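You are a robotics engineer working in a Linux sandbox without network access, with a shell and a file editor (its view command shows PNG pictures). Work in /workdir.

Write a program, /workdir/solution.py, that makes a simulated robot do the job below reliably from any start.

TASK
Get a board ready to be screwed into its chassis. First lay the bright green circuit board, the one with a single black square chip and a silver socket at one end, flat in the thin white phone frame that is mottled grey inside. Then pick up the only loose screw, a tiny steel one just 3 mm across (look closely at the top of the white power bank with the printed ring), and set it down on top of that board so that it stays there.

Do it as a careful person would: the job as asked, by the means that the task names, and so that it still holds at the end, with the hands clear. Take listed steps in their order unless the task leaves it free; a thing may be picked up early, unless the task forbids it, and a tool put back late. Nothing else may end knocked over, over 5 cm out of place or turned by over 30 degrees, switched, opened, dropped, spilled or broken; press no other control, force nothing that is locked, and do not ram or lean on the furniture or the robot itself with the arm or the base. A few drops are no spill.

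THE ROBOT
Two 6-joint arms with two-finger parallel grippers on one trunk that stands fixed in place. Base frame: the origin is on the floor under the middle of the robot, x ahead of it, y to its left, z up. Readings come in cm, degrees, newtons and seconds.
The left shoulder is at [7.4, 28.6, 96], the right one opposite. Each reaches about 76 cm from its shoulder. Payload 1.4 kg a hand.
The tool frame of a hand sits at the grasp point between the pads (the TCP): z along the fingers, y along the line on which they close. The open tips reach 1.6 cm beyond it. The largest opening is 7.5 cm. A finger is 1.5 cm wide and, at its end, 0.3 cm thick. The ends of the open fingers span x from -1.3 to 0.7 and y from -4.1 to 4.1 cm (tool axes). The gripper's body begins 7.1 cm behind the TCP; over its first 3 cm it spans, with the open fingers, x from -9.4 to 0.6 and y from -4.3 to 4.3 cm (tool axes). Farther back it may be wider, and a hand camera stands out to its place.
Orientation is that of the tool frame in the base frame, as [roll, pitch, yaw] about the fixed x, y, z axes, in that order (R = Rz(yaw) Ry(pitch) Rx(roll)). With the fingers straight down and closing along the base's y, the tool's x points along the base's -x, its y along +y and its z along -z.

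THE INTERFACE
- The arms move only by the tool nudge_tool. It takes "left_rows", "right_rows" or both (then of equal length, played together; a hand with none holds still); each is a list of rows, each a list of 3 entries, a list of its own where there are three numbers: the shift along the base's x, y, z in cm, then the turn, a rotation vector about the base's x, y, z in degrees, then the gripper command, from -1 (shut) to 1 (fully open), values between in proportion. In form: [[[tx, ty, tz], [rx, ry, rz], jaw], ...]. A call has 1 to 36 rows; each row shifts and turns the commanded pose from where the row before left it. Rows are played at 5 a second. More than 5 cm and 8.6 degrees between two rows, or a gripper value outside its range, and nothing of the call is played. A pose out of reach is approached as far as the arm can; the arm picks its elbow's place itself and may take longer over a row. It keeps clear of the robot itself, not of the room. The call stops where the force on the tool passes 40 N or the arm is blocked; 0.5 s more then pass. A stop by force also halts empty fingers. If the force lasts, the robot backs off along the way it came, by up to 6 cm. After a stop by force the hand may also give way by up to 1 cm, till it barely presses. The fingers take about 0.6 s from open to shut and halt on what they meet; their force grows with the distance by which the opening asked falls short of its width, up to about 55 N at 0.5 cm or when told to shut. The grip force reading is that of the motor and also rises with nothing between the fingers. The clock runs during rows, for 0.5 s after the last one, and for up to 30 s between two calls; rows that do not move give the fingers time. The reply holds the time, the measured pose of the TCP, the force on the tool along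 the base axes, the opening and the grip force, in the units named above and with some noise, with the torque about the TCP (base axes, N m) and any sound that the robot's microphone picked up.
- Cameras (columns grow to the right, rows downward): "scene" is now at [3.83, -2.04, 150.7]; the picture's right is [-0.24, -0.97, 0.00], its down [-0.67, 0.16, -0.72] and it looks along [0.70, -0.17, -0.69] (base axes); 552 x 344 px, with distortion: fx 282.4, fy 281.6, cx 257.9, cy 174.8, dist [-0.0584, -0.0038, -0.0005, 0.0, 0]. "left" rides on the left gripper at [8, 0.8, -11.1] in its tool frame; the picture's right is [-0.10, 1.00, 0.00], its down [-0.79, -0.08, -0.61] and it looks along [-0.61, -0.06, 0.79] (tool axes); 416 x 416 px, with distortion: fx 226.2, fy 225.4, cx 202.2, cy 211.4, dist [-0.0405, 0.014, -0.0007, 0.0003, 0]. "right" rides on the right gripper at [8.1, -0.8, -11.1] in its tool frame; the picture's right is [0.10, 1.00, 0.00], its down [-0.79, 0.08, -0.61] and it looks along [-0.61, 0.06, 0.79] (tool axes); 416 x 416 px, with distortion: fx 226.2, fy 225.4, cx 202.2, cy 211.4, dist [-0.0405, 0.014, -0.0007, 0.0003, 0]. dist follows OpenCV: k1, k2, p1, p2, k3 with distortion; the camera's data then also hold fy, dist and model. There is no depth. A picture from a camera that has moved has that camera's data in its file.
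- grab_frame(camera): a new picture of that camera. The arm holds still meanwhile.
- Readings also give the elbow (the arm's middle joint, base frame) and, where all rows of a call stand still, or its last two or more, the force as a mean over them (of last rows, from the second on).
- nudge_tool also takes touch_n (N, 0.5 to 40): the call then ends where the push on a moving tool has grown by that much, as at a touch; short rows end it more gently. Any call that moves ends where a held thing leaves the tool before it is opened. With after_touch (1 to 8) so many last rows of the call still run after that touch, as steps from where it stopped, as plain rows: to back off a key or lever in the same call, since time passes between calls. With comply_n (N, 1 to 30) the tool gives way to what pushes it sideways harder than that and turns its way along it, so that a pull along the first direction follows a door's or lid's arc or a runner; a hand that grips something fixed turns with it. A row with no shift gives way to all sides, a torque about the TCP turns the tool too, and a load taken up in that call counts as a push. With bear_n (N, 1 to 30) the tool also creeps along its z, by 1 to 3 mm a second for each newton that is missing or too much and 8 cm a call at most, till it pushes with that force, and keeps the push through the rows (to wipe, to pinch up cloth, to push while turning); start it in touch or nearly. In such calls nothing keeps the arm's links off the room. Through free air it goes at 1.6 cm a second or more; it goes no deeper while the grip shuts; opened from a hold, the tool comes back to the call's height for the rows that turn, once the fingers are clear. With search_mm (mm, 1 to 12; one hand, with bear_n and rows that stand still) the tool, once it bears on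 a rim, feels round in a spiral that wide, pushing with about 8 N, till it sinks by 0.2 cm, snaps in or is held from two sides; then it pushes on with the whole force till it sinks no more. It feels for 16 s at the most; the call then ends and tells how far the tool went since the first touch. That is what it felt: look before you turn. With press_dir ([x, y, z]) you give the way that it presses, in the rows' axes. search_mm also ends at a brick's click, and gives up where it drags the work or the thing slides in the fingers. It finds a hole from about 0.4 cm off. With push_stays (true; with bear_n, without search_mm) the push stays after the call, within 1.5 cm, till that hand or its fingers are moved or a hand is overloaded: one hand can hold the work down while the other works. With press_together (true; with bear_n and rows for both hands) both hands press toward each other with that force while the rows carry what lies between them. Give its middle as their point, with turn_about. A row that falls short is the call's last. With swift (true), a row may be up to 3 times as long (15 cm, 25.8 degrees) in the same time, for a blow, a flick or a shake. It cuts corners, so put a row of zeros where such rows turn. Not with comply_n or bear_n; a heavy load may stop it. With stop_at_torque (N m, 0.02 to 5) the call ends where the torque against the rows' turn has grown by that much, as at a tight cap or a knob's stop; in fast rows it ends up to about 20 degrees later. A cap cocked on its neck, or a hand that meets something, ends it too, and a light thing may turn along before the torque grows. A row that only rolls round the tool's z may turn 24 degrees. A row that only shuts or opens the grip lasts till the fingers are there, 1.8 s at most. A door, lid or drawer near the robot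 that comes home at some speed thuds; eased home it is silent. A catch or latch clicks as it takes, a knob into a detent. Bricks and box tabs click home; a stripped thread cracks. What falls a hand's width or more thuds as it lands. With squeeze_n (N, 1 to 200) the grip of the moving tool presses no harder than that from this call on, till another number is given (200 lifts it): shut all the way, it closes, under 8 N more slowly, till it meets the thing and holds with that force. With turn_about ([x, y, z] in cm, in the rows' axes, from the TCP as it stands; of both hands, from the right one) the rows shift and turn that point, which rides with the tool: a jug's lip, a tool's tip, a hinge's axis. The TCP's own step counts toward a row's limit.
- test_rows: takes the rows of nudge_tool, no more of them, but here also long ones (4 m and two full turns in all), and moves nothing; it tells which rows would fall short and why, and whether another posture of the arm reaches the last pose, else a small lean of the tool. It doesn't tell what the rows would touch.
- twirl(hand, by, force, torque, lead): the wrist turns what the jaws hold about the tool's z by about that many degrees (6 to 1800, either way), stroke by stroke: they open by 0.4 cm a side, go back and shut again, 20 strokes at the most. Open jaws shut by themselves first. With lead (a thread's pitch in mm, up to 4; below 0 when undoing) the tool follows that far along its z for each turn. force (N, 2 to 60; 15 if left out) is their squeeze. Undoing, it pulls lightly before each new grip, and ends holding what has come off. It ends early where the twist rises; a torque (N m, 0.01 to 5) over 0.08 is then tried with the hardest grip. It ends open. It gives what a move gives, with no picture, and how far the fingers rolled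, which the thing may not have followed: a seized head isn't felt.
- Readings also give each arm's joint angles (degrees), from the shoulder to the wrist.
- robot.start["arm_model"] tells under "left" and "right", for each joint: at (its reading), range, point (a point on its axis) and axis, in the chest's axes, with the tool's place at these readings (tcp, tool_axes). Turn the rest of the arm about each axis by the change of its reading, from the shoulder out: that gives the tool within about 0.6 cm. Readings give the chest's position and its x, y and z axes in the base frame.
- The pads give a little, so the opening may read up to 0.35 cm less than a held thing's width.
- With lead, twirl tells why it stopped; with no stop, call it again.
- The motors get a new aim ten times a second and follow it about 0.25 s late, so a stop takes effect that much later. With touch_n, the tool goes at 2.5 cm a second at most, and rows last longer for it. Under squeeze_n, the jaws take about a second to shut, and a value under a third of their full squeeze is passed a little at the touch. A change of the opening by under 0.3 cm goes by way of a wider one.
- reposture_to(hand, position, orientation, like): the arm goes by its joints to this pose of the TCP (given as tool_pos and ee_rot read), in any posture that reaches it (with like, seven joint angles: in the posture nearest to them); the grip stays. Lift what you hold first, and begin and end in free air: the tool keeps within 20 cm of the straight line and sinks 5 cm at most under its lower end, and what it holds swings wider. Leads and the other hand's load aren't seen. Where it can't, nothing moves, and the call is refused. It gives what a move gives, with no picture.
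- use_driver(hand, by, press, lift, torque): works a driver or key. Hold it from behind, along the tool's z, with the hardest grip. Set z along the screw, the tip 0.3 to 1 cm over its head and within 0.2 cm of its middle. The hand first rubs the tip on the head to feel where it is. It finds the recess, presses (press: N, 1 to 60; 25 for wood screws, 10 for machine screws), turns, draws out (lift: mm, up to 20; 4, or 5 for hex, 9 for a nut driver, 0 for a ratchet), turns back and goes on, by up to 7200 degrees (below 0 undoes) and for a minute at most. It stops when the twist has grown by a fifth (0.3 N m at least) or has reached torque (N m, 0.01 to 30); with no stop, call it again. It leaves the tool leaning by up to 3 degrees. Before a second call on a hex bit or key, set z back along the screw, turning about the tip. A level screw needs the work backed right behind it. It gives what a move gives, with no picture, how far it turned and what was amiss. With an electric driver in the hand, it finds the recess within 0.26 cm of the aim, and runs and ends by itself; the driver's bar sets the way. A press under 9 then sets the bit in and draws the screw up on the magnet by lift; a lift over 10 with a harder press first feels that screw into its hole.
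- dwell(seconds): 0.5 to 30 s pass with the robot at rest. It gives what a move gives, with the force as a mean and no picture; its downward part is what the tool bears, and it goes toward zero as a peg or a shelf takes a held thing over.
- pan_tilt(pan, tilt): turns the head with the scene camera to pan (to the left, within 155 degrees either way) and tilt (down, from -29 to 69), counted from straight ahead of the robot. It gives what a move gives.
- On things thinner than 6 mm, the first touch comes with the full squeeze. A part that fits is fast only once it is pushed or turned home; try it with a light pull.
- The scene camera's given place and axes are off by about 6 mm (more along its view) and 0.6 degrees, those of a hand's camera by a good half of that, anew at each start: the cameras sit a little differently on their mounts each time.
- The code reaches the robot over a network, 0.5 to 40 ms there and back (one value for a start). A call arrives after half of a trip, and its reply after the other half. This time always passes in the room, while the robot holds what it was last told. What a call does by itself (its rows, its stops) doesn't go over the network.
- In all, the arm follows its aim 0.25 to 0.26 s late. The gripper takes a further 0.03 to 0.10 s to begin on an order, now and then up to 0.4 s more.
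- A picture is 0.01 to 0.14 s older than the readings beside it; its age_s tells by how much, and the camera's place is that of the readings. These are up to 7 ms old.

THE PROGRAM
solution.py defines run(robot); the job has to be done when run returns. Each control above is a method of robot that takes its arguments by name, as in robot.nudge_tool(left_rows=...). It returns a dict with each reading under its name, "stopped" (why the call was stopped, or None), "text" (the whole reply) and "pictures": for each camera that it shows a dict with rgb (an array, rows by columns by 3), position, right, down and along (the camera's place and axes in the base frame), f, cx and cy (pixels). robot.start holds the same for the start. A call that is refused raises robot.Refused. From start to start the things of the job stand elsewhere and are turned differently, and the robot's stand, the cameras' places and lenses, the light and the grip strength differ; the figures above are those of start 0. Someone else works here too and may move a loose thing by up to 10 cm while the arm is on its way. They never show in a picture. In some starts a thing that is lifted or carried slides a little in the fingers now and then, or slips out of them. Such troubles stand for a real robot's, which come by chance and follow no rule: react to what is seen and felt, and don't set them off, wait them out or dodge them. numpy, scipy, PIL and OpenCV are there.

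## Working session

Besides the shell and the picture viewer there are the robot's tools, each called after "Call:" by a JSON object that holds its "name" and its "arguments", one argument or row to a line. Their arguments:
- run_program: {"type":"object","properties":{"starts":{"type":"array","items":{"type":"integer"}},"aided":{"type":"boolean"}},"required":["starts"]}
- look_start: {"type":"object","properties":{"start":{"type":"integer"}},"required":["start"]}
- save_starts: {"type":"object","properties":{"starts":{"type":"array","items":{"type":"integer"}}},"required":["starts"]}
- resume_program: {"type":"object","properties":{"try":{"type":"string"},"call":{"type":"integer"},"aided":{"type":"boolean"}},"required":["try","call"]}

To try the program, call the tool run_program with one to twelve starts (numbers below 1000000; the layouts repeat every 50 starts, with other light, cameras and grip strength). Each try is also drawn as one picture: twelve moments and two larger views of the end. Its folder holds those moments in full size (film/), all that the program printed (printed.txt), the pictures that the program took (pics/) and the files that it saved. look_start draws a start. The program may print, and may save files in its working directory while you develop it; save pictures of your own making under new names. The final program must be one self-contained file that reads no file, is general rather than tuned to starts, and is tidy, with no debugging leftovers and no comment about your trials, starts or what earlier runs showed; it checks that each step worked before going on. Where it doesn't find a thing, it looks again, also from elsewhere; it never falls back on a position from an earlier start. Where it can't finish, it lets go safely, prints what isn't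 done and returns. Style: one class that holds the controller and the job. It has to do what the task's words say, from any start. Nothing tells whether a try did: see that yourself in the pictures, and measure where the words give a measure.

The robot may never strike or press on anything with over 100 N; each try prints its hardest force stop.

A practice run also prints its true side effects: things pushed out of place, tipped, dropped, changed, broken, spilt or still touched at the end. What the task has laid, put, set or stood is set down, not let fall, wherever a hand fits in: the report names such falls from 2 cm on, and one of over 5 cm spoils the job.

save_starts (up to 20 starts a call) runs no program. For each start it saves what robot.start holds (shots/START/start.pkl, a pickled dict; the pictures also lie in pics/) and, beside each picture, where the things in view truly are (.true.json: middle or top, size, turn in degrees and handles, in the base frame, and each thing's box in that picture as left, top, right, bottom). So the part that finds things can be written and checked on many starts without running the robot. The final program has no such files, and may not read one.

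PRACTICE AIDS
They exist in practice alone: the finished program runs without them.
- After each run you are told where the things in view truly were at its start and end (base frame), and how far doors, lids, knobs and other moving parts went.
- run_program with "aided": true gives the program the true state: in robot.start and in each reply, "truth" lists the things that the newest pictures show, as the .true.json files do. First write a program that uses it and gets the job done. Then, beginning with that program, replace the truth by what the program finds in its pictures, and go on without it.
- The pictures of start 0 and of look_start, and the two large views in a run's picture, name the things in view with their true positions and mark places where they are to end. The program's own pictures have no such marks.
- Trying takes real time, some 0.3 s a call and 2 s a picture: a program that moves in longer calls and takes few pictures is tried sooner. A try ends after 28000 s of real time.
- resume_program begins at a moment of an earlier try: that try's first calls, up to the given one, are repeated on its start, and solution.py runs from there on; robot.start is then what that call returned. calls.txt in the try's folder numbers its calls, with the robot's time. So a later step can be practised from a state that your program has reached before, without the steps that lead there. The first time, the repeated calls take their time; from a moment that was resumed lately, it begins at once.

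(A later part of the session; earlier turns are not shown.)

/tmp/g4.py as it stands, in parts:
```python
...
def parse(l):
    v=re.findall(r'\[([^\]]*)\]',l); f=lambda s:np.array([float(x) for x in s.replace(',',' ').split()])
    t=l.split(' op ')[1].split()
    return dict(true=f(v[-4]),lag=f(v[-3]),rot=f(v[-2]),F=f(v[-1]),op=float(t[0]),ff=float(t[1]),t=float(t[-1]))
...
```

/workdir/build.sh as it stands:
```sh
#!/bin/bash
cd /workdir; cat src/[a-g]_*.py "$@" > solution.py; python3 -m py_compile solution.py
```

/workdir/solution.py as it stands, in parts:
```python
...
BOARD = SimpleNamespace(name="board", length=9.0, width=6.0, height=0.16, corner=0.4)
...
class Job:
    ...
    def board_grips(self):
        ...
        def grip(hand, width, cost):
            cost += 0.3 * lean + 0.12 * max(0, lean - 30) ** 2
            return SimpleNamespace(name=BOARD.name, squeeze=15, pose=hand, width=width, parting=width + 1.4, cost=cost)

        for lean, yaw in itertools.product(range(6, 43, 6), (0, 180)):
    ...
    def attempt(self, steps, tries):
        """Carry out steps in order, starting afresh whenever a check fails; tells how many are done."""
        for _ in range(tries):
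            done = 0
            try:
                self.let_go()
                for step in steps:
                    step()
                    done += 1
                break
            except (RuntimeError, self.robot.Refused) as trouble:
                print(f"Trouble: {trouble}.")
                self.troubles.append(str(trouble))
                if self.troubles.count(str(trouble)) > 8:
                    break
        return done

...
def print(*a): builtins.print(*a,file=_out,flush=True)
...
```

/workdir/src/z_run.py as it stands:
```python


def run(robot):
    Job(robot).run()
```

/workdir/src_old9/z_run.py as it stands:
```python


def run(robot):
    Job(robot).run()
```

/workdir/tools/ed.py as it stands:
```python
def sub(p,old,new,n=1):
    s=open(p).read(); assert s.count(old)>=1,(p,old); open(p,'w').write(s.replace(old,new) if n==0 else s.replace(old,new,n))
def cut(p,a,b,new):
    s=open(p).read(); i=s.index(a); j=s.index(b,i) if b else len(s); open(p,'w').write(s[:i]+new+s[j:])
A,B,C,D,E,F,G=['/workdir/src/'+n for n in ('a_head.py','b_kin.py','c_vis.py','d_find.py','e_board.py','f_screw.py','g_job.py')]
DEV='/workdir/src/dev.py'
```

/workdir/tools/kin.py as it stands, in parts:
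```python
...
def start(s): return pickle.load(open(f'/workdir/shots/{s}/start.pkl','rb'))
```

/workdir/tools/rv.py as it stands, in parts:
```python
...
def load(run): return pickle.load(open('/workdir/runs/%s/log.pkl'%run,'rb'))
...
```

Call:
{"name": "run_program", "arguments": {
  "starts": [186,151,189,131,114,117,21,130]
}}

```text
start 186: the program ran to its end; ended at 77 s after 39 calls; force stops 0; side effects: none; picture: runs/067_start186/film.png
truly, at the start (base frame, cm): charging board middle [50.2, -22.5, 76.3], turned 41.0 degrees; white phone frame middle [57.7, -9.1, 76.3], turned 156.0 degrees; wireless power bank middle [42.9, 15.0, 76.9], turned 0.0 degrees; power bank button middle [45.4, 6.9, 77.9], slid to -0.0 (shut 0.0, open 0.2); red opened phone middle [63.5, 7.0, 76.4], turned -90.0 degrees; charger power button middle [77.7, -28.2, 78.5], slid to -0.0 (shut 0.0, open 0.2)
truly, at the end (base frame, cm): charging board middle [49.0, -8.2, 76.9], turned 155.0 degrees; white phone frame middle [48.2, -8.3, 76.3], turned 155.0 degrees; wireless power bank middle [42.9, 15.0, 76.9], turned 0.0 degrees; power bank button middle [45.4, 6.9, 77.9], slid to -0.0 (shut 0.0, open 0.2)
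truly, parts that move: power bank button slides from 0 (shut) to 2 (open) mm: -0 at the start, -0 to -0 on the way, -0 at the end; charger power button slides from 0 (shut) to 2 (open) mm: -0 at the start, -0 to -0 on the way, -0 at the end; hot plate dial turns from -50 (shut) to 50 (open) degrees: -50 at the start, -50 to -50 on the way, -50 at the end; charger lid turns from 0 (shut) to 105 (open) degrees: -0 at the start, -0 to -0 on the way, -0 at the end; hot plate power button slides from 0 (shut) to 2 (open) mm: -0 at the start, -0 to -0 on the way, -0 at the end

start 151: the program ran to its end; ended at 83 s after 42 calls; force stops 0; side effects: none; picture: runs/067_start151/film.png
truly, at the start (base frame, cm): charging board middle [37.3, -7.1, 76.3], turned -167.0 degrees; white phone frame middle [53.7, -0.2, 76.3], turned -35.0 degrees; power bank button middle [45.4, 11.9, 77.9], slid to -0.0 (shut 0.0, open 0.2); wireless power bank middle [42.9, 20.0, 76.9], turned 0.0 degrees; red opened phone middle [63.5, 12.0, 76.4], turned -90.0 degrees
truly, at the end (base frame, cm): charging board middle [54.2, -0.3, 76.9], turned 145.0 degrees; white phone frame middle [53.7, -0.2, 76.3], turned -36.0 degrees; wireless power bank middle [42.9, 20.0, 76.9], turned 0.0 degrees
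truly, parts that move: power bank button slides from 0 (shut) to 2 (open) mm: -0 at the start, -0 to -0 on the way, -0 at the end; hot plate dial turns from -50 (shut) to 50 (open) degrees: -50 at the start, -50 to -50 on the way, -50 at the end; charger lid turns from 0 (shut) to 105 (open) degrees: -0 at the start, -0 to -0 on the way, -0 at the end; hot plate power button slides from 0 (shut) to 2 (open) mm: -0 at the start, -0 to -0 on the way, -0 at the end

start 189: the program ran to its end; ended at 65 s after 38 calls; force stops 0; side effects: none; picture: runs/067_start189/film.png
truly, at the start (base frame, cm): charging board middle [39.0, -25.5, 76.3], turned -140.0 degrees; white phone frame middle [44.1, -7.2, 76.3], turned -93.0 degrees; power bank button middle [50.4, 6.9, 77.9], slid to -0.0 (shut 0.0, open 0.2); wireless power bank middle [47.9, 15.0, 76.9], turned 0.0 degrees
truly, at the end (base frame, cm): charging board middle [44.1, -7.4, 76.9], turned -94.0 degrees; white phone frame middle [44.1, -7.2, 76.3], turned -93.0 degrees; wireless power bank middle [47.9, 15.0, 76.9], turned 0.0 degrees; power bank button middle [50.4, 6.9, 77.9], slid to -0.0 (shut 0.0, open 0.2)
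truly, parts that move: power bank button slides from 0 (shut) to 2 (open) mm: -0 at the start, -0 to -0 on the way, -0 at the end; hot plate dial turns from -50 (shut) to 50 (open) degrees: -50 at the start, -50 to -50 on the way, -50 at the end; hot plate power button slides from 0 (shut) to 2 (open) mm: -0 at the start, -0 to -0 on the way, -0 at the end; charger power button slides from 0 (shut) to 2 (open) mm: -0 at the start, -0 to -0 on the way, -0 at the end

start 131: the program ran to its end; ended at 122 s after 59 calls; force stops 0; side effects: none; picture: runs/067_start131/film.png
truly, at the start (base frame, cm): charging board middle [40.1, -16.1, 76.3], turned 1.0 degrees; white phone frame middle [57.7, -8.0, 76.3], turned -169.0 degrees; wireless power bank middle [42.9, 10.0, 76.9], turned 0.0 degrees; power bank button middle [45.4, 1.9, 77.9], slid to -0.0 (shut 0.0, open 0.2); red opened phone middle [63.5, 2.0, 76.4], turned -90.0 degrees
truly, at the end (base frame, cm): charging board middle [57.2, -8.3, 76.9], turned -170.0 degrees; white phone frame middle [57.7, -8.0, 76.3], turned -169.0 degrees; wireless power bank middle [42.9, 10.0, 76.9], turned 0.0 degrees; power bank button middle [45.4, 1.9, 77.9], slid to -0.0 (shut 0.0, open 0.2)
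truly, parts that move: power bank button slides from 0 (shut) to 2 (open) mm: -0 at the start, -0 to -0 on the way, -0 at the end; hot plate dial turns from -50 (shut) to 50 (open) degrees: -50 at the start, -50 to -50 on the way, -50 at the end; charger power button slides from 0 (shut) to 2 (open) mm: -0 at the start, -0 to -0 on the way, -0 at the end; charger lid turns from 0 (shut) to 105 (open) degrees: -0 at the start, -0 to -0 on the way, -0 at the end; hot plate power button slides from 0 (shut) to 2 (open) mm: -0 at the start, -0 to -0 on the way, -0 at the end

start 114: the program ran to its end; ended at 119 s after 67 calls; force stops 0; side effects: none; picture: runs/067_start114/film.png
truly, at the start (base frame, cm): charging board middle [35.0, -4.8, 76.3], turned -160.0 degrees; white phone frame middle [48.0, -2.0, 76.3], turned -90.0 degrees; wireless power bank middle [42.9, 15.0, 76.9], turned 0.0 degrees; power bank button middle [45.4, 6.9, 77.9], slid to -0.0 (shut 0.0, open 0.2); red opened phone middle [63.5, 7.0, 76.4], turned -90.0 degrees
truly, at the end (base frame, cm): charging board middle [48.1, -2.0, 76.9], turned -90.0 degrees; white phone frame middle [48.0, -2.0, 76.3], turned -90.0 degrees; wireless power bank middle [42.9, 15.0, 76.9], turned 0.0 degrees; power bank button middle [45.4, 6.9, 77.9], slid to -0.0 (shut 0.0, open 0.2)
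truly, parts that move: power bank button slides from 0 (shut) to 2 (open) mm: -0 at the start, -0 to -0 on the way, -0 at the end; hot plate dial turns from -50 (shut) to 50 (open) degrees: -50 at the start, -50 to -50 on the way, -50 at the end; hot plate power button slides from 0 (shut) to 2 (open) mm: -0 at the start, -0 to -0 on the way, -0 at the end; charger lid turns from 0 (shut) to 105 (open) degrees: -0 at the start, -0 to -0 on the way, -0 at the end; charger power button slides from 0 (shut) to 2 (open) mm: -0 at the start, -0 to -0 on the way, -0 at the end

start 117: the program ran to its end; ended at 81 s after 44 calls; force stops 0; side effects: none; picture: runs/067_start117/film.png
truly, at the start (base frame, cm): charging board middle [44.1, -17.0, 76.3], turned -114.0 degrees; white phone frame middle [57.1, -2.7, 76.3], turned 150.0 degrees; power bank button middle [50.4, 11.9, 77.9], slid to -0.0 (shut 0.0, open 0.2); wireless power bank middle [47.9, 20.0, 76.9], turned 0.0 degrees; red opened phone middle [68.5, 12.0, 76.4], turned -90.0 degrees
truly, at the end (base frame, cm): charging board middle [56.6, -2.5, 76.9], turned -30.0 degrees; white phone frame middle [57.1, -2.7, 76.3], turned 150.0 degrees; wireless power bank middle [47.9, 20.0, 76.9], turned 0.0 degrees; power bank button middle [50.4, 11.9, 77.9], slid to -0.0 (shut 0.0, open 0.2)
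truly, parts that move: power bank button slides from 0 (shut) to 2 (open) mm: -0 at the start, -0 to -0 on the way, -0 at the end; hot plate dial turns from -50 (shut) to 50 (open) degrees: -50 at the start, -50 to -50 on the way, -50 at the end; charger lid turns from 0 (shut) to 105 (open) degrees: -0 at the start, -0 to -0 on the way, -0 at the end; hot plate power button slides from 0 (shut) to 2 (open) mm: -0 at the start, -0 to -0 on the way, -0 at the end

start 21: the program ran to its end; ended at 111 s after 68 calls; force stops 0; side effects: none; picture: runs/067_start21/film.png
truly, at the start (base frame, cm): charging board middle [36.4, -8.7, 76.3], turned -123.0 degrees; white phone frame middle [48.0, -7.0, 76.3], turned -90.0 degrees; wireless power bank middle [42.9, 10.0, 76.9], turned 0.0 degrees; power bank button middle [45.4, 1.9, 77.9], slid to -0.0 (shut 0.0, open 0.2); red opened phone middle [63.5, 2.0, 76.4], turned -90.0 degrees; hot plate dial middle [78.5, -12.8, 78.8], turned to -50.0 degrees (shut -50.0, open 50.0)
truly, at the end (base frame, cm): charging board middle [48.0, -6.6, 76.9], turned -91.0 degrees; white phone frame middle [48.0, -7.0, 76.3], turned -90.0 degrees; wireless power bank middle [42.9, 10.0, 76.9], turned 0.0 degrees
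truly, parts that move: power bank button slides from 0 (shut) to 2 (open) mm: -0 at the start, -0 to -0 on the way, -0 at the end; hot plate dial turns from -50 (shut) to 50 (open) degrees: -50 at the start, -50 to -50 on the way, -50 at the end; hot plate power button slides from 0 (shut) to 2 (open) mm: -0 at the start, -0 to -0 on the way, -0 at the end; charger lid turns from 0 (shut) to 105 (open) degrees: -0 at the start, -0 to -0 on the way, -0 at the end; charger power button slides from 0 (shut) to 2 (open) mm: -0 at the start, -0 to -0 on the way, -0 at the end

start 130: the program ran to its end; ended at 163 s after 93 calls; force stops 0; side effects: none; picture: runs/067_start130/film.png
truly, at the start (base frame, cm): charging board middle [44.9, -29.5, 76.3], turned 121.0 degrees; white phone frame middle [53.0, -9.2, 76.3], turned -173.0 degrees; wireless power bank middle [47.9, 10.0, 76.9], turned 0.0 degrees; power bank button middle [50.4, 1.9, 77.9], slid to -0.0 (shut 0.0, open 0.2)
truly, at the end (base frame, cm): charging board middle [52.9, -8.9, 76.9], turned -173.0 degrees; white phone frame middle [53.0, -9.2, 76.3], turned -173.0 degrees; wireless power bank middle [47.9, 10.0, 76.9], turned 0.0 degrees
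truly, parts that move: power bank button slides from 0 (shut) to 2 (open) mm: -0 at the start, -0 to -0 on the way, -0 at the end; hot plate dial turns from -50 (shut) to 50 (open) degrees: -50 at the start, -50 to -50 on the way, -50 at the end; charger lid turns from 0 (shut) to 105 (open) degrees: -0 at the start, -0 to -0 on the way, -0 at the end; hot plate power button slides from 0 (shut) to 2 (open) mm: -0 at the start, -0 to -0 on the way, -0 at the end; charger power button slides from 0 (shut) to 2 (open) mm: -0 at the start, -0 to -0 on the way, -0 at the end
```

```bash
cd /workdir; for f in runs/067_*/out.txt; do echo $f; grep -h "Trouble\|jaw 0.0" $f | sed 's/true.*op/op/' | cut -c1-150; done
```

```text
runs/067_start114/out.txt
    jaw 0.0 r op 1.3 28.0  40.8
Trouble: the right hand stopped: stopped in row 8 (right hand): the held thing left the tool; the commanded pose is now the measured one.
    jaw 0.0 r op 1.3 25.9  87.8
runs/067_start117/out.txt
    jaw 0.0 r op 1.5 25.5  46.2
runs/067_start130/out.txt
    jaw 0.0 r op 1.3 27.0  41.5
Trouble: the right hand stopped: stopped in row 8 (right hand): the held thing left the tool; the commanded pose is now the measured one.
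    jaw 0.0 r op 1.3 28.3  86.5
Trouble: the right hand stopped: stopped in row 8 (right hand): the held thing left the tool; the commanded pose is now the measured one.
    jaw 0.0 r op 1.3 28.2  132.6
runs/067_start131/out.txt
Trouble: the right hand's camera doesn't find the board.
    jaw 0.0 r op 1.3 27.4  86.3
runs/067_start151/out.txt
    jaw 0.0 r op 1.3 26.3  41.7
runs/067_start186/out.txt
    jaw 0.0 r op 1.3 29.7  47.4
Trouble: the right hand stopped: stopped in row 22 (right hand): the held thing left the tool; the commanded pose is now the measured one.
runs/067_start189/out.txt
    jaw 0.0 r op 1.29 25.6  38.0
runs/067_start21/out.txt
    jaw 0.0 r op 1.3 29.3  38.7
Trouble: the right hand stopped: stopped in row 4 (right hand): the held thing left the tool; the commanded pose is now the measured one.
    jaw 0.0 r op 1.3 29.8  82.8
```

```bash
cd /workdir; cat > /tmp/e.py <<'E'
exec(open('tools/ed.py').read())
sub(E,'''            return SimpleNamespace(name=BOARD.name, squeeze=15, pose=hand, width=width, parting=width + 1.4, cost=cost)
''','''            return SimpleNamespace(name=BOARD.name, pose=hand, width=width, parting=width + 1.4, cost=cost,
                                   squeeze=15 if width == BOARD.width else 25)
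''')
sub(G,'except (RuntimeError, self.robot.Refused) as trouble:','except (RuntimeError, ArithmeticError, ValueError, self.robot.Refused) as trouble:')
E
python3 /tmp/e.py; ./build.sh src/z_run.py; awk 'length>120' solution.py; python3 -m pyflakes solution.py 2>&1 | head; wc -l solution.py; grep -n "open(\|pickle\|import os\|print(" solution.py
python3 - <<'E'
import ast,re
s=open('/workdir/solution.py').read()
t=ast.parse(s)
names=[n.name for n in ast.walk(t) if isinstance(n,ast.FunctionDef)]
names+=[x.id for n in t.body if isinstance(n,ast.Assign) for x in n.targets]
for n in set(names):
    if len(re.findall(r'\b'+n+r'\b',s))<2: print('unused',n)
for a in set(re.findall(r'self\.(\w+)',s)):
    if len(re.findall(r'\b'+a+r'\b',s))<2: print('once',a)
E
```

```text
python3.13: No module named pyflakes
1223 solution.py
1207:                print(f"Trouble: {trouble}.")
1218:            print(f"Not done: {part}.")
unused __init__
```

Call:
{"name": "run_program", "arguments": {
  "starts": [225,226,227,228,229,230,231,232,233,234,235,236]
}}

```text
start 225: the program ran to its end; ended at 3174 s after 1681 calls; force stops 0; side effects: loose screw tipped; loose screw on the floor; loose screw was dropped, not set down; picture: runs/068_start225/film.png
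truly, at the start (base frame, cm): charging board middle [36.0, -20.6, 76.3], turned 142.0 degrees; white phone frame middle [41.7, -6.8, 76.3], turned -23.0 degrees; power bank button middle [45.4, 6.9, 77.9], slid to -0.0 (shut 0.0, open 0.2); wireless power bank middle [42.9, 15.0, 76.9], turned 0.0 degrees; red opened phone middle [63.5, 7.0, 76.4], turned -90.0 degrees
truly, at the end (base frame, cm): charging board middle [41.9, -6.4, 76.9], turned 158.0 degrees; white phone frame middle [41.7, -6.8, 76.3], turned -23.0 degrees; wireless power bank middle [43.1, 16.0, 76.9], turned 0.0 degrees; power bank button middle [45.5, 7.9, 77.9], slid to -0.0 (shut 0.0, open 0.2)
truly, parts that move: power bank button slides from 0 (shut) to 2 (open) mm: -0 at the start, -0 to -0 on the way, -0 at the end; hot plate dial turns from -50 (shut) to 50 (open) degrees: -50 at the start, -50 to -50 on the way, -50 at the end; hot plate power button slides from 0 (shut) to 2 (open) mm: -0 at the start, -0 to -0 on the way, -0 at the end; charger lid turns from 0 (shut) to 105 (open) degrees: -0 at the start, -0 to -0 on the way, -0 at the end; charger power button slides from 0 (shut) to 2 (open) mm: -0 at the start, -0 to -0 on the way, -0 at the end; alcohol spray bottle trigger turns from 0 (shut) to 20 (open) degrees: -0 at the start, -0 to -0 on the way, -0 at the end; right mat lid turns from 0 (shut) to 142 (open) degrees: -0 at the start, -0 to -0 on the way, -0 at the end; middle mat lid turns from 0 (shut) to 142 (open) degrees: -0 at the start, -0 to -0 on the way, -0 at the end
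Trouble: the fingers missed the screw.
Trouble: the left hand stopped: stopped in row 14 (left hand): the held thing left the tool; the commanded pose is now the measured one.
Trouble: the screw is nowhere to be seen.
Trouble: the fingers have no room around the screw.
Trouble: the screw is nowhere to be seen.
Trouble: the fingers missed the screw.
Trouble: the screw is nowhere to be seen.
Trouble: the fingers missed the screw.
Trouble: the fingers missed the screw.
Trouble: the left hand doesn't come down where it should.
Trouble: the fingers missed the screw.
Trouble: the fingers missed the screw.
Trouble: the fingers missed the screw.
Trouble: the fingers missed the screw.
Trouble: the screw is nowhere to be seen.
Trouble: the fingers missed the screw.
Not done: the screw isn't set on the board.

start 226: the program ran to its end; ended at 300 s after 172 calls; force stops 0; side effects: none; picture: runs/068_start226/film.png
truly, at the start (base frame, cm): charging board middle [37.4, -21.1, 76.3], turned 78.0 degrees; white phone frame middle [50.2, -6.0, 76.3], turned 161.0 degrees; power bank button middle [50.4, 6.9, 77.9], slid to -0.0 (shut 0.0, open 0.2); wireless power bank middle [47.9, 15.0, 76.9], turned 0.0 degrees
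truly, at the end (base frame, cm): charging board middle [50.1, -5.8, 76.9], turned 162.0 degrees; white phone frame middle [50.2, -6.0, 76.3], turned 161.0 degrees; wireless power bank middle [47.9, 14.8, 76.9], turned 0.0 degrees
truly, parts that move: power bank button slides from 0 (shut) to 2 (open) mm: -0 at the start, -0 to -0 on the way, -0 at the end; hot plate dial turns from -50 (shut) to 50 (open) degrees: -50 at the start, -50 to -50 on the way, -50 at the end; charger lid turns from 0 (shut) to 105 (open) degrees: -0 at the start, -0 to -0 on the way, -0 at the end; hot plate power button slides from 0 (shut) to 2 (open) mm: -0 at the start, -0 to -0 on the way, -0 at the end
Trouble: the screw is no longer where it was.
Trouble: the fingers missed the screw.

start 227: the program ran to its end; ended at 328 s after 202 calls; force stops 1, the hardest at 40 N; side effects: none; picture: runs/068_start227/film.png
truly, at the start (base frame, cm): charging board middle [56.0, -27.9, 76.3], turned 62.0 degrees; white phone frame middle [57.9, -12.9, 76.3], turned -10.0 degrees; wireless power bank middle [47.9, 10.0, 76.9], turned 0.0 degrees; power bank button middle [50.4, 1.9, 77.9], slid to -0.0 (shut 0.0, open 0.2)
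truly, at the end (base frame, cm): charging board middle [64.9, -15.5, 76.9], turned 169.0 degrees; white phone frame middle [64.8, -15.6, 76.3], turned -11.0 degrees; wireless power bank middle [48.0, 10.2, 76.9], turned 0.0 degrees
truly, parts that move: power bank button slides from 0 (shut) to 2 (open) mm: -0 at the start, -0 to -0 on the way, -0 at the end; hot plate dial turns from -50 (shut) to 50 (open) degrees: -50 at the start, -50 to -50 on the way, -50 at the end; charger lid turns from 0 (shut) to 105 (open) degrees: -0 at the start, -0 to -0 on the way, -0 at the end; hot plate power button slides from 0 (shut) to 2 (open) mm: -0 at the start, -0 to -0 on the way, -0 at the end; charger power button slides from 0 (shut) to 2 (open) mm: -0 at the start, -0 to -0 on the way, -0 at the end
Trouble: the fingers missed the screw.

start 228: the program ran to its end; ended at 205 s after 115 calls; force stops 0; side effects: none; picture: runs/068_start228/film.png
truly, at the start (base frame, cm): charging board middle [43.9, -26.6, 76.3], turned 20.0 degrees; white phone frame middle [60.8, -11.9, 76.3], turned -158.0 degrees; wireless power bank middle [47.9, 10.0, 76.9], turned 0.0 degrees; power bank button middle [50.4, 1.9, 77.9], slid to -0.0 (shut 0.0, open 0.2); red opened phone middle [68.5, 2.0, 76.4], turned -90.0 degrees
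truly, at the end (base frame, cm): charging board middle [59.6, -12.1, 76.9], turned -158.0 degrees; white phone frame middle [60.8, -11.9, 76.3], turned -158.0 degrees; wireless power bank middle [47.9, 10.0, 76.9], turned 0.0 degrees
truly, parts that move: power bank button slides from 0 (shut) to 2 (open) mm: -0 at the start, -0 to -0 on the way, -0 at the end; hot plate dial turns from -50 (shut) to 50 (open) degrees: -50 at the start, -50 to -50 on the way, -50 at the end; charger lid turns from 0 (shut) to 105 (open) degrees: -0 at the start, -0 to -0 on the way, -0 at the end; hot plate power button slides from 0 (shut) to 2 (open) mm: -0 at the start, -0 to -0 on the way, -0 at the end; charger power button slides from 0 (shut) to 2 (open) mm: -0 at the start, -0 to -0 on the way, -0 at the end

start 229: the program ran to its end; ended at 1963 s after 861 calls; force stops 0; side effects: none; picture: runs/068_start229/film.png
truly, at the start (base frame, cm): charging board middle [46.3, -14.5, 76.3], turned 179.0 degrees; white phone frame middle [64.1, -10.8, 76.3], turned -9.0 degrees; wireless power bank middle [52.9, 10.0, 76.9], turned 0.0 degrees; power bank button middle [55.4, 1.9, 77.9], slid to -0.0 (shut 0.0, open 0.2)
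truly, at the end (base frame, cm): charging board middle [62.6, -19.2, 76.9], turned 171.0 degrees; white phone frame middle [62.4, -19.0, 76.3], turned -9.0 degrees; wireless power bank middle [52.9, 10.0, 76.9], turned 0.0 degrees
truly, parts that move: power bank button slides from 0 (shut) to 2 (open) mm: -0 at the start, -0 to -0 on the way, -0 at the end; hot plate dial turns from -50 (shut) to 50 (open) degrees: -50 at the start, -50 to -50 on the way, -50 at the end; charger lid turns from 0 (shut) to 105 (open) degrees: -0 at the start, -0 to -0 on the way, -0 at the end; hot plate power button slides from 0 (shut) to 2 (open) mm: -0 at the start, -0 to -0 on the way, -0 at the end; charger power button slides from 0 (shut) to 2 (open) mm: -0 at the start, -0 to -0 on the way, -0 at the end; alcohol spray bottle trigger turns from 0 (shut) to 20 (open) degrees: -0 at the start, -0 to -0 on the way, -0 at the end; soldering iron power button slides from 0 (shut) to 2 (open) mm: -0 at the start, -0 to -0 on the way, -0 at the end; right mat lid turns from 0 (shut) to 142 (open) degrees: -0 at the start, -0 to -0 on the way, -0 at the end
Trouble: the left hand stopped: stopped in row 11 (left hand): the held thing left the tool; the commanded pose is now the measured one.
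Trouble: the screw is nowhere to be seen.
Trouble: the screw is nowhere to be seen.
Trouble: the screw is nowhere to be seen.
Trouble: the screw is nowhere to be seen.
Trouble: the screw is nowhere to be seen.
Trouble: the screw is nowhere to be seen.
Trouble: the screw is no longer where it was.
Trouble: the fingers missed the screw.
Trouble: the screw is nowhere to be seen.
Trouble: the screw is nowhere to be seen.
Trouble: the screw is nowhere to be seen.
Not done: the screw isn't set on the board.

start 230: the program ran to its end; ended at 158 s after 90 calls; force stops 0; side effects: none; picture: runs/068_start230/film.png
truly, at the start (base frame, cm): charging board middle [44.9, -29.5, 76.3], turned 121.0 degrees; white phone frame middle [53.0, -9.2, 76.3], turned -173.0 degrees; wireless power bank middle [47.9, 10.0, 76.9], turned 0.0 degrees; power bank button middle [50.4, 1.9, 77.9], slid to -0.0 (shut 0.0, open 0.2)
truly, at the end (base frame, cm): charging board middle [52.9, -9.1, 76.9], turned -173.0 degrees; white phone frame middle [53.0, -9.2, 76.3], turned -173.0 degrees; wireless power bank middle [47.9, 10.0, 76.9], turned 0.0 degrees
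truly, parts that move: power bank button slides from 0 (shut) to 2 (open) mm: -0 at the start, -0 to -0 on the way, -0 at the end; hot plate dial turns from -50 (shut) to 50 (open) degrees: -50 at the start, -50 to -50 on the way, -50 at the end; charger lid turns from 0 (shut) to 105 (open) degrees: -0 at the start, -0 to -0 on the way, -0 at the end; hot plate power button slides from 0 (shut) to 2 (open) mm: -0 at the start, -0 to -0 on the way, -0 at the end; charger power button slides from 0 (shut) to 2 (open) mm: -0 at the start, -0 to -0 on the way, -0 at the end

start 231: the program ran to its end; ended at 172 s after 92 calls; force stops 0; side effects: none; picture: runs/068_start231/film.png
truly, at the start (base frame, cm): charging board middle [40.1, -16.1, 76.3], turned 1.0 degrees; white phone frame middle [57.7, -8.0, 76.3], turned -169.0 degrees; wireless power bank middle [42.9, 10.0, 76.9], turned 0.0 degrees; power bank button middle [45.4, 1.9, 77.9], slid to -0.0 (shut 0.0, open 0.2); red opened phone middle [63.5, 2.0, 76.4], turned -90.0 degrees
truly, at the end (base frame, cm): charging board middle [57.3, -8.3, 76.9], turned -169.0 degrees; white phone frame middle [57.7, -8.0, 76.3], turned -169.0 degrees; wireless power bank middle [42.9, 10.0, 76.9], turned 0.0 degrees
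truly, parts that move: power bank button slides from 0 (shut) to 2 (open) mm: -0 at the start, -0 to -0 on the way, -0 at the end; hot plate dial turns from -50 (shut) to 50 (open) degrees: -50 at the start, -50 to -50 on the way, -50 at the end; charger lid turns from 0 (shut) to 105 (open) degrees: -0 at the start, -0 to -0 on the way, -0 at the end; hot plate power button slides from 0 (shut) to 2 (open) mm: -0 at the start, -0 to -0 on the way, -0 at the end; alcohol spray bottle trigger turns from 0 (shut) to 20 (open) degrees: -0 at the start, -0 to -0 on the way, -0 at the end

start 232: the program ran to its end; ended at 245 s after 143 calls; force stops 0; side effects: none; picture: runs/068_start232/film.png
truly, at the start (base frame, cm): charging board middle [49.2, -20.9, 76.3], turned -121.0 degrees; white phone frame middle [66.7, -10.3, 76.3], turned -6.0 degrees; power bank button middle [55.4, 6.9, 77.9], slid to -0.0 (shut 0.0, open 0.2); wireless power bank middle [52.9, 15.0, 76.9], turned 0.0 degrees
truly, at the end (base frame, cm): charging board middle [66.7, -10.0, 76.9], turned 173.0 degrees; white phone frame middle [66.7, -10.3, 76.3], turned -6.0 degrees; wireless power bank middle [52.8, 14.7, 76.9], turned 0.0 degrees
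truly, parts that move: power bank button slides from 0 (shut) to 2 (open) mm: -0 at the start, -0 to -0 on the way, -0 at the end; hot plate dial turns from -50 (shut) to 50 (open) degrees: -50 at the start, -50 to -50 on the way, -50 at the end; charger lid turns from 0 (shut) to 105 (open) degrees: -0 at the start, -0 to -0 on the way, -0 at the end; charger power button slides from 0 (shut) to 2 (open) mm: -0 at the start, -0 to -0 on the way, -0 at the end; hot plate power button slides from 0 (shut) to 2 (open) mm: -0 at the start, -0 to -0 on the way, -0 at the end

start 233: the program ran to its end; ended at 388 s after 225 calls; force stops 0; side effects: none; picture: runs/068_start233/film.png
truly, at the start (base frame, cm): charging board middle [39.7, -22.0, 76.3], turned 89.0 degrees; white phone frame middle [47.7, -6.1, 76.3], turned 22.0 degrees; wireless power bank middle [47.9, 15.0, 76.9], turned 0.0 degrees; power bank button middle [50.4, 6.9, 77.9], slid to -0.0 (shut 0.0, open 0.2); red opened phone middle [68.5, 7.0, 76.4], turned -90.0 degrees
truly, at the end (base frame, cm): charging board middle [47.5, -6.4, 76.9], turned -158.0 degrees; white phone frame middle [47.7, -6.1, 76.3], turned 22.0 degrees; wireless power bank middle [47.9, 15.0, 76.9], turned 0.0 degrees; power bank button middle [50.4, 6.9, 77.9], slid to -0.0 (shut 0.0, open 0.2)
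truly, parts that move: power bank button slides from 0 (shut) to 2 (open) mm: -0 at the start, -0 to -0 on the way, -0 at the end; hot plate dial turns from -50 (shut) to 50 (open) degrees: -50 at the start, -50 to -50 on the way, -50 at the end; hot plate power button slides from 0 (shut) to 2 (open) mm: -0 at the start, -0 to -0 on the way, -0 at the end; charger lid turns from 0 (shut) to 105 (open) degrees: -0 at the start, -0 to -0 on the way, -0 at the end; charger power button slides from 0 (shut) to 2 (open) mm: -0 at the start, -0 to -0 on the way, -0 at the end
Trouble: the right hand stopped: stopped in row 7 (right hand): the held thing left the tool; the commanded pose is now the measured one.
Trouble: the frame is no longer where it was.
Trouble: the right hand stopped: stopped in row 19 (right hand): the held thing left the tool; the commanded pose is now the measured one.

start 234: the program ran to its end; ended at 367 s after 222 calls; force stops 0; side effects: none; picture: runs/068_start234/film.png
truly, at the start (base frame, cm): charging board middle [45.4, -20.0, 76.3], turned 54.0 degrees; white phone frame middle [59.3, -0.8, 76.3], turned -165.0 degrees; power bank button middle [45.4, 11.9, 77.9], slid to -0.0 (shut 0.0, open 0.2); wireless power bank middle [42.9, 20.0, 76.9], turned 0.0 degrees; red opened phone middle [63.5, 12.0, 76.4], turned -90.0 degrees
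truly, at the end (base frame, cm): charging board middle [65.7, -5.4, 76.9], turned 14.0 degrees; white phone frame middle [65.2, -5.5, 76.3], turned -166.0 degrees; wireless power bank middle [42.9, 20.0, 76.9], turned 0.0 degrees; power bank button middle [45.4, 11.9, 77.9], slid to -0.0 (shut 0.0, open 0.2)
truly, parts that move: power bank button slides from 0 (shut) to 2 (open) mm: -0 at the start, -0 to -0 on the way, -0 at the end; hot plate dial turns from -50 (shut) to 50 (open) degrees: -50 at the start, -50 to -50 on the way, -50 at the end; charger lid turns from 0 (shut) to 105 (open) degrees: -0 at the start, -0 to -0 on the way, -0 at the end; hot plate power button slides from 0 (shut) to 2 (open) mm: -0 at the start, -0 to -0 on the way, -0 at the end; charger power button slides from 0 (shut) to 2 (open) mm: -0 at the start, -0 to -0 on the way, -0 at the end; alcohol spray bottle trigger turns from 0 (shut) to 20 (open) degrees: -0 at the start, -0 to -0 on the way, -0 at the end
Trouble: the fingers missed the screw.

start 235: the program ran to its end; ended at 168 s after 94 calls; force stops 0; side effects: none; picture: runs/068_start235/film.png
truly, at the start (base frame, cm): charging board middle [33.9, -26.2, 76.3], turned -77.0 degrees; white phone frame middle [58.6, -11.3, 76.3], turned -78.0 degrees; power bank button middle [45.4, 6.9, 77.9], slid to -0.0 (shut 0.0, open 0.2); wireless power bank middle [42.9, 15.0, 76.9], turned 0.0 degrees; red opened phone middle [63.5, 7.0, 76.4], turned -90.0 degrees
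truly, at the end (base frame, cm): charging board middle [58.6, -11.5, 76.9], turned -80.0 degrees; white phone frame middle [58.6, -11.3, 76.3], turned -78.0 degrees; wireless power bank middle [42.9, 15.0, 76.9], turned 0.0 degrees
truly, parts that move: power bank button slides from 0 (shut) to 2 (open) mm: -0 at the start, -0 to -0 on the way, -0 at the end; hot plate dial turns from -50 (shut) to 50 (open) degrees: -50 at the start, -50 to -50 on the way, -50 at the end; charger lid turns from 0 (shut) to 105 (open) degrees: -0 at the start, -0 to -0 on the way, -0 at the end; charger power button slides from 0 (shut) to 2 (open) mm: -0 at the start, -0 to -0 on the way, -0 at the end; hot plate power button slides from 0 (shut) to 2 (open) mm: -0 at the start, -0 to -0 on the way, -0 at the end

start 236: the program ran to its end; ended at 1528 s after 857 calls; force stops 3, the hardest at 40 N; side effects: none; picture: runs/068_start236/film.png
truly, at the start (base frame, cm): charging board middle [50.2, -22.5, 76.3], turned 41.0 degrees; white phone frame middle [57.7, -9.1, 76.3], turned 156.0 degrees; wireless power bank middle [42.9, 15.0, 76.9], turned 0.0 degrees; power bank button middle [45.4, 6.9, 77.9], slid to -0.0 (shut 0.0, open 0.2); red opened phone middle [63.5, 7.0, 76.4], turned -90.0 degrees
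truly, at the end (base frame, cm): charging board middle [57.9, -9.3, 76.9], turned 156.0 degrees; white phone frame middle [57.7, -9.1, 76.3], turned 156.0 degrees; wireless power bank middle [42.9, 15.0, 76.9], turned 0.0 degrees; power bank button middle [45.4, 6.9, 77.9], slid to -0.0 (shut 0.0, open 0.2)
truly, parts that move: power bank button slides from 0 (shut) to 2 (open) mm: -0 at the start, -0 to -0 on the way, -0 at the end; hot plate dial turns from -50 (shut) to 50 (open) degrees: -50 at the start, -50 to -50 on the way, -50 at the end; hot plate power button slides from 0 (shut) to 2 (open) mm: -0 at the start, -0 to -0 on the way, -0 at the end; charger lid turns from 0 (shut) to 105 (open) degrees: -0 at the start, -0 to -0 on the way, -0 at the end; charger power button slides from 0 (shut) to 2 (open) mm: -0 at the start, -0 to -0 on the way, -0 at the end; alcohol spray bottle trigger turns from 0 (shut) to 20 (open) degrees: -0 at the start, -0 to -0 on the way, -0 at the end
Trouble: the frame is no longer where it was.
Trouble: the left hand stopped: stopped in row 16 (left hand): the held thing left the tool; the commanded pose is now the measured one.
Trouble: the fingers missed the screw.
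Trouble: the fingers missed the screw.
Trouble: the right hand stopped: stopped in row 13 (right hand): the force on the tool passed its limit at 40 N (the readings are from after the stop); the commanded pose is now the measured one.
Trouble: the right hand stopped: stopped in row 2 (right hand): the force on the tool passed its limit at 40 N (the readings are from after the stop); the commanded pose is now the measured one.
Trouble: the right hand stopped: stopped in row 11 (right hand): the force on the tool passed its limit at 40 N (the readings are from after the stop); the commanded pose is now the measured one.
```

View /workdir/runs/068_start229/film.png

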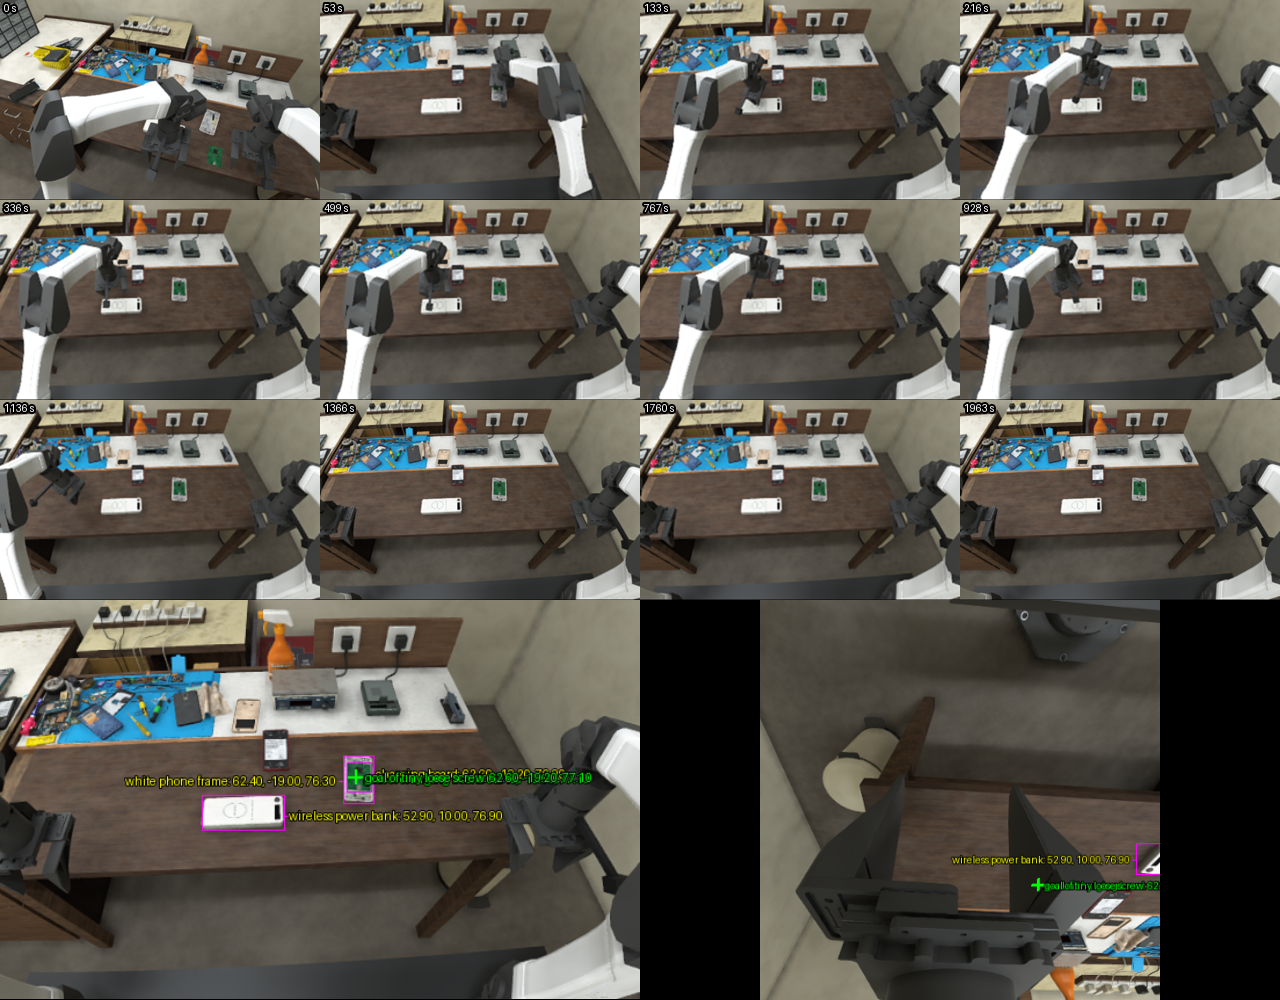

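```bash
cd /workdir; cp solution.py final_v2.py; ls runs/068_start229 runs/068_start229/film; ls runs/068_start229/pics | wc -l; ls runs/068_start229/pics | head; head -c 1500 runs/068_start229/calls.txt; grep -n "left the tool" runs/068_start229/calls.txt | head
```

```text
runs/068_start229:
calls.txt
film
film.png
pics
printed.txt
solution.py

runs/068_start229/film:
00_0s.png
01_53s.png
02_133s.png
03_216s.png
04_336s.png
05_499s.png
06_767s.png
07_928s.png
08_1136s.png
09_1366s.png
10_1760s.png
11_1963s.png
642
000_left.json
000_left.png
000_right.json
000_right.png
000_scene.json
000_scene.png
005_scene.json
005_scene.png
008_right.json
008_right.png
1 4.2 s nudge_tool
2 7.1 s nudge_tool
3 8.3 s pan_tilt
4 8.3 s grab_frame
5 18.2 s nudge_tool
6 18.2 s grab_frame
7 23.0 s nudge_tool
8 23.0 s grab_frame
9 25.1 s nudge_tool
10 25.1 s grab_frame
11 27.5 s nudge_tool
12 27.5 s grab_frame
13 29.6 s nudge_tool
14 30.7 s nudge_tool
15 33.6 s nudge_tool
16 33.6 s grab_frame
17 35.6 s nudge_tool
18 35.6 s grab_frame
19 39.5 s nudge_tool
20 40.8 s nudge_tool
21 41.7 s nudge_tool
22 42.6 s nudge_tool
23 43.5 s nudge_tool
24 44.4 s nudge_tool
25 45.3 s nudge_tool
26 45.3 s grab_frame
27 47.9 s nudge_tool
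28 50.1 s nudge_tool
29 53.2 s nudge_tool
30 53.2 s grab_frame
31 56.9 s nudge_tool
32 60.2 s nudge_tool
33 61.5 s nudge_tool
34 62.5 s nudge_tool
35 63.4 s nudge_tool
36 64.3 s nudge_tool
37 65.2 s nudge_tool
38 66.1 s nudge_tool
39 68.3 s nudge_tool
40 70.4 s nudge_tool
41 72.5 s nudge_tool
42 72.5 s grab_frame
43 74.3 s nudge_tool
44 79.6 s nudge_tool
45 84.3 s nudge_tool
46 84.3 s grab_frame
47 87.1 s nudge_tool
48 87.1 s grab_frame
49 91.7 s nudge_tool
50 91.7 s grab_frame
51 93.6 s nudge_tool
52 95.1 s nudge_tool
53 95.1 s grab_frame
54 98.7 s nudge_tool
55 101.8 s nudge_tool
56 104.9 s nudge_tool
57 106.2 s nudge_tool
58 107.1 s nudge_tool
59 108.0 s nudge_tool
60 109.0 s nudge_tool
61 109.9 s nudge_tool
62 110.8 s nudge_tool
63 110.8 s grab_frame
64 112.5 s nudge_tool
65 115.8 s nudge_tool
66 117.2 s nudge_tool
67 118.1 s nudge_tool
68 119.0 s nudge_tool
69 119.9 s nudge_tool
70 120.8 s nudge_tool
71 120.8 s grab_frame
72 122.
```

```bash
cd /workdir; cat > /tmp/ls.py <<'E'
import json,glob,sys
r=sys.argv[1]; a,b=int(sys.argv[2]),int(sys.argv[3])
import numpy as np
for f in sorted(glob.glob(r+'/pics/*.json'),key=lambda f:int(f.split('/')[-1].split('_')[0])):
    n=int(f.split('/')[-1].split('_')[0])
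    if a<=n<=b:
        d=json.load(open(f)); p=np.array(d['position']); al=np.array(d['along']); hit=p+al*(76-p[2])/al[2]
        print(f.split('/')[-1][:-5],np.round(p,1),np.round(hit[:2],1))
E
python3 /tmp/ls.py runs/068_start229 40 150; sed -n 72,125p runs/068_start229/calls.txt | tr '\n' ';'; cat runs/068_start229/pics/008_right.json
```

```text
052_right [ 48.  -22.6  92.9] [ 82. -14.]
057_left [41.4 10.6 95.6] [70.2  7.8]
060_left [45.6 10.2 87.8] [78.4  7.5]
062_left [42.6 14.8 96. ] [65.9  3.3]
066_left [44.9 15.8 91.4] [63.5  6.8]
079_left [43.9 16.2 88.7] [57.2  9.7]
088_left [43.2 16.3 88.2] [57.5  9.4]
098_left [43.  16.2 88.2] [57.3  9.3]
115_scene [  3.   -0.5 149.2] [56.  -4.2]
117_right [ 48.3 -23.4  92.4] [ 81.2 -15.8]
121_left [39.   8.5 93.8] [60.3 -8.7]
123_left [41.2 10.3 95.4] [71.   7.2]
126_left [45.7 10.6 88. ] [80.6  7.8]
128_left [40.6 11.2 94.6] [68.2  9.6]
130_left [45.8  8.  87.7] [78.8  0.2]
132_left [41.2 10.8 95.2] [67.1  8.3]
135_left [45.5 13.6 86.9] [75.1 15.8]
137_left [29.7  9.3 93.1] [47.7 -9.2]
141_right [ 37.6 -16.6  94. ] [60.2 -4.5]
144_left [38.1 17.2 94.2] [60.8  5.3]
147_left [46.7  9.  90.9] [ 78.5 -11.1]
150_right [ 48.6 -22.7  93.6] [ 78.1 -15.1]
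72 122.5 s nudge_tool;73 125.9 s nudge_tool;74 127.2 s nudge_tool;75 128.1 s nudge_tool;76 129.0 s nudge_tool;77 129.9 s nudge_tool;78 130.8 s nudge_tool;79 131.8 s nudge_tool;80 131.8 s grab_frame;81 133.3 s nudge_tool;82 134.4 s nudge_tool;83 135.9 s nudge_tool;84 137.0 s nudge_tool;85 138.3 s nudge_tool;86 139.6 s nudge_tool;87 140.9 s nudge_tool;88 142.6 s nudge_tool;89 145.1 s nudge_tool;90 147.5 s nudge_tool;91 149.2 s nudge_tool;92 154.9 s nudge_tool;93 155.9 s pan_tilt;94 155.9 s grab_frame;95 162.2 s nudge_tool;96 162.2 s grab_frame;97 168.3 s nudge_tool;98 174.0 s nudge_tool;99 174.0 s grab_frame;100 176.5 s nudge_tool;101 176.5 s grab_frame;102 179.3 s nudge_tool;103 179.3 s grab_frame;104 181.6 s nudge_tool;105 181.6 s grab_frame;106 184.2 s nudge_tool;107 184.2 s grab_frame;108 186.6 s nudge_tool;109 186.6 s grab_frame;110 189.6 s nudge_tool;111 189.6 s grab_frame;112 192.9 s nudge_tool;113 192.9 s grab_frame;114 198.0 s nudge_tool;115 202.9 s nudge_tool;116 202.9 s grab_frame;117 208.1 s nudge_tool;118 212.8 s nudge_tool;119 212.8 s grab_frame;120 215.6 s nudge_tool;121 215.6 s grab_frame;122 222.3 s nudge_tool;123 226.2 s nudge_tool;124 226.2 s grab_frame;125 230.9 s nudge_tool;{"position": [49.74, -17.35, 91.8], "right": [-0.3739, 0.9263, -0.0465], "down": [0.3329, 0.1809, 0.9255], "along": [0.8656, 0.3306, -0.376], "f": 226.2, "cx": 202.2, "cy": 211.4, "fy": 225.4, "dist": [-0.0405, 0.014, -0.0007, 0.0003, 0], "model": "radial", "age_s": 0.049}
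```

```bash
cd /workdir; python3 /tmp/ls.py runs/068_start225 40 190; sed -n 60,150p runs/068_start225/calls.txt | tr '\n' ';' | sed 's/nudge_tool/n/g;s/grab_frame/G/g'
```

```text
047_right [ 32.2 -13.1  94.3] [51.8  4.5]
052_left [31.1 16.3 95.7] [59.1 14.1]
055_left [35.6 15.6 88.3] [65.8 13.4]
058_left [34.3  3.2 95.4] [ 49.5 -15.1]
060_left [33.3 20.2 96. ] [54.   9.5]
064_left [35.1 21.2 91.7] [53.5 12.8]
076_left [34.1 21.1 89. ] [46.9 15.1]
086_left [33.3 21.4 88.6] [46.8 15. ]
097_left [30.9 16.  95. ] [55.5 14.1]
100_left [35.4 15.5 88.4] [66.3 13.5]
102_left [34.5  2.  95.8] [ 50.2 -16.9]
105_left [33.8 19.6 96.1] [53.6  9.3]
108_left [35.1 21.2 91.6] [53.6 13. ]
116_left [33.8 21.4 89.1] [46.7 15.5]
125_left [33.2 21.5 88.6] [46.8 15.3]
142_left [33.3 21.4 88.6] [46.7 15.2]
154_left [33.2 22.  88.6] [46.6 15.8]
176_left [33.4 21.9 88.6] [46.8 15.7]
186_left [33.4 22.4 88.5] [46.9 16.4]
60 98.7 s G;61 100.5 s n;62 103.8 s n;63 107.0 s n;64 108.3 s n;65 109.2 s n;66 110.2 s n;67 111.1 s n;68 112.0 s n;69 112.0 s G;70 113.5 s n;71 114.6 s n;72 116.0 s n;73 117.1 s n;74 118.4 s n;75 119.8 s n;76 121.7 s n;77 123.8 s n;78 123.8 s G;79 126.6 s n;80 126.6 s G;81 131.9 s n;82 131.9 s G;83 135.2 s n;84 135.3 s G;85 137.6 s n;86 139.3 s n;87 139.4 s G;88 142.9 s n;89 144.2 s n;90 145.2 s n;91 146.1 s n;92 147.0 s n;93 147.9 s n;94 148.0 s G;95 149.7 s n;96 152.8 s n;97 154.2 s n;98 155.1 s n;99 156.0 s n;100 156.9 s n;101 158.0 s n;102 158.0 s G;103 160.3 s n;104 161.4 s n;105 162.7 s n;106 163.9 s n;107 165.2 s n;108 166.3 s n;109 167.6 s n;110 169.2 s n;111 172.3 s n;112 173.6 s n;113 174.5 s n;114 175.5 s n;115 176.4 s n;116 177.3 s n;117 177.3 s G;118 179.0 s n;119 182.4 s n;120 185.5 s n;121 188.6 s n;122 189.9 s n;123 190.9 s n;124 191.8 s n;125 192.7 s n;126 193.7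 s n;127 193.7 s G;128 196.0 s n;129 197.1 s n;130 198.2 s n;131 199.3 s n;132 200.5 s n;133 201.6 s n;134 202.7 s n;135 203.8 s n;136 205.2 s n;137 206.3 s n;138 207.6 s n;139 209.1 s n;140 212.3 s n;141 215.4 s n;142 216.7 s n;143 217.6 s n;144 218.6 s n;145 219.5 s n;146 220.4 s n;147 220.4 s G;148 222.2 s n;149 225.5 s n;150 228.7 s n;
```

```bash
cd /workdir; cat > solution.py <<'E'
def run(robot):
    def show(r,tag):
        print(tag,r.get('left_tool_pos'),r.get('left_opening'),[(t['name'],t['centre'],t.get('tilt')) for t in r.get('truth',[]) if 'screw' in t['name']])
    show(robot.start,'start'); print(robot.start['text'][:200])
    show(robot.grab_frame(camera='left'),'g')
    for d in ([0,0,3],[0,-4,0],[0,-4,0],[4,0,0],[0,4,0],[0,4,0],[0,4,0],[-4,0,0],[-4,0,0],[0,-4,0],[0,-4,0],[0,-4,0]):
        robot.nudge_tool(left_rows=[[d,[0,0,0],1],[[0,0,0],[0,0,0],1]])
        r=robot.grab_frame(camera='left'); show(r,'g')
        if any('screw' in t['name'] for t in r.get('truth',[])): break
E
```

```text
(no output)
```

Call:
{"name": "resume_program", "arguments": {
  "try": "runs/068_start229",
  "call": 90,
  "aided": true
}}

```text
start 229: the program ran to its end; ended at 150 s after 7 calls; force stops 0; side effects: none; picture: runs/069_start229/film.png
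truly, at the start (base frame, cm): charging board middle [46.3, -14.5, 76.3], turned 179.0 degrees; white phone frame middle [64.1, -10.8, 76.3], turned -9.0 degrees; wireless power bank middle [52.9, 10.0, 76.9], turned 0.0 degrees; power bank button middle [55.4, 1.9, 77.9], slid to -0.0 (shut 0.0, open 0.2)
truly, at the end (base frame, cm): charging board middle [62.6, -19.2, 76.9], turned 171.0 degrees; white phone frame middle [62.4, -19.0, 76.3], turned -9.0 degrees; tiny loose screw middle [49.7, 1.9, 77.9], turned -94.0 degrees; power bank button middle [55.4, 1.9, 77.9], slid to -0.0 (shut 0.0, open 0.2); wireless power bank middle [52.9, 10.0, 76.9], turned 0.0 degrees; red opened phone middle [73.5, 2.0, 76.4], turned -90.0 degrees; hot plate power button middle [89.3, -0.2, 79.1], slid to -0.0 (shut 0.0, open 0.2); gold back cover middle [88.0, 10.5, 76.3], turned -4.0 degrees
truly, parts that move: power bank button slides from 0 (shut) to 2 (open) mm: -0 at the start, -0 to -0 on the way, -0 at the end; hot plate dial turns from -50 (shut) to 50 (open) degrees: -50 at the start, -50 to -50 on the way, -50 at the end; charger lid turns from 0 (shut) to 105 (open) degrees: -0 at the start, -0 to -0 on the way, -0 at the end; hot plate power button slides from 0 (shut) to 2 (open) mm: -0 at the start, -0 to -0 on the way, -0 at the end
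start [48.66, 0.47, 81.34] 7.49 []
clock: 147.5
left_tool_pos: [48.66, 0.47, 81.34]
left_ee_rot: [-179.7, 16.7, 145.4]
left_ft_force: [0.4, -0.5, 0.7]
left_mean force: [-0.85, 0.35, -0.11]
left_torque: [-0.03, 0.03, 0.04]
left_opening:
g None None []
g None None []
g None None []
g None None [('tiny loose screw', [49.7, 1.9, 77.9], 0)]
```

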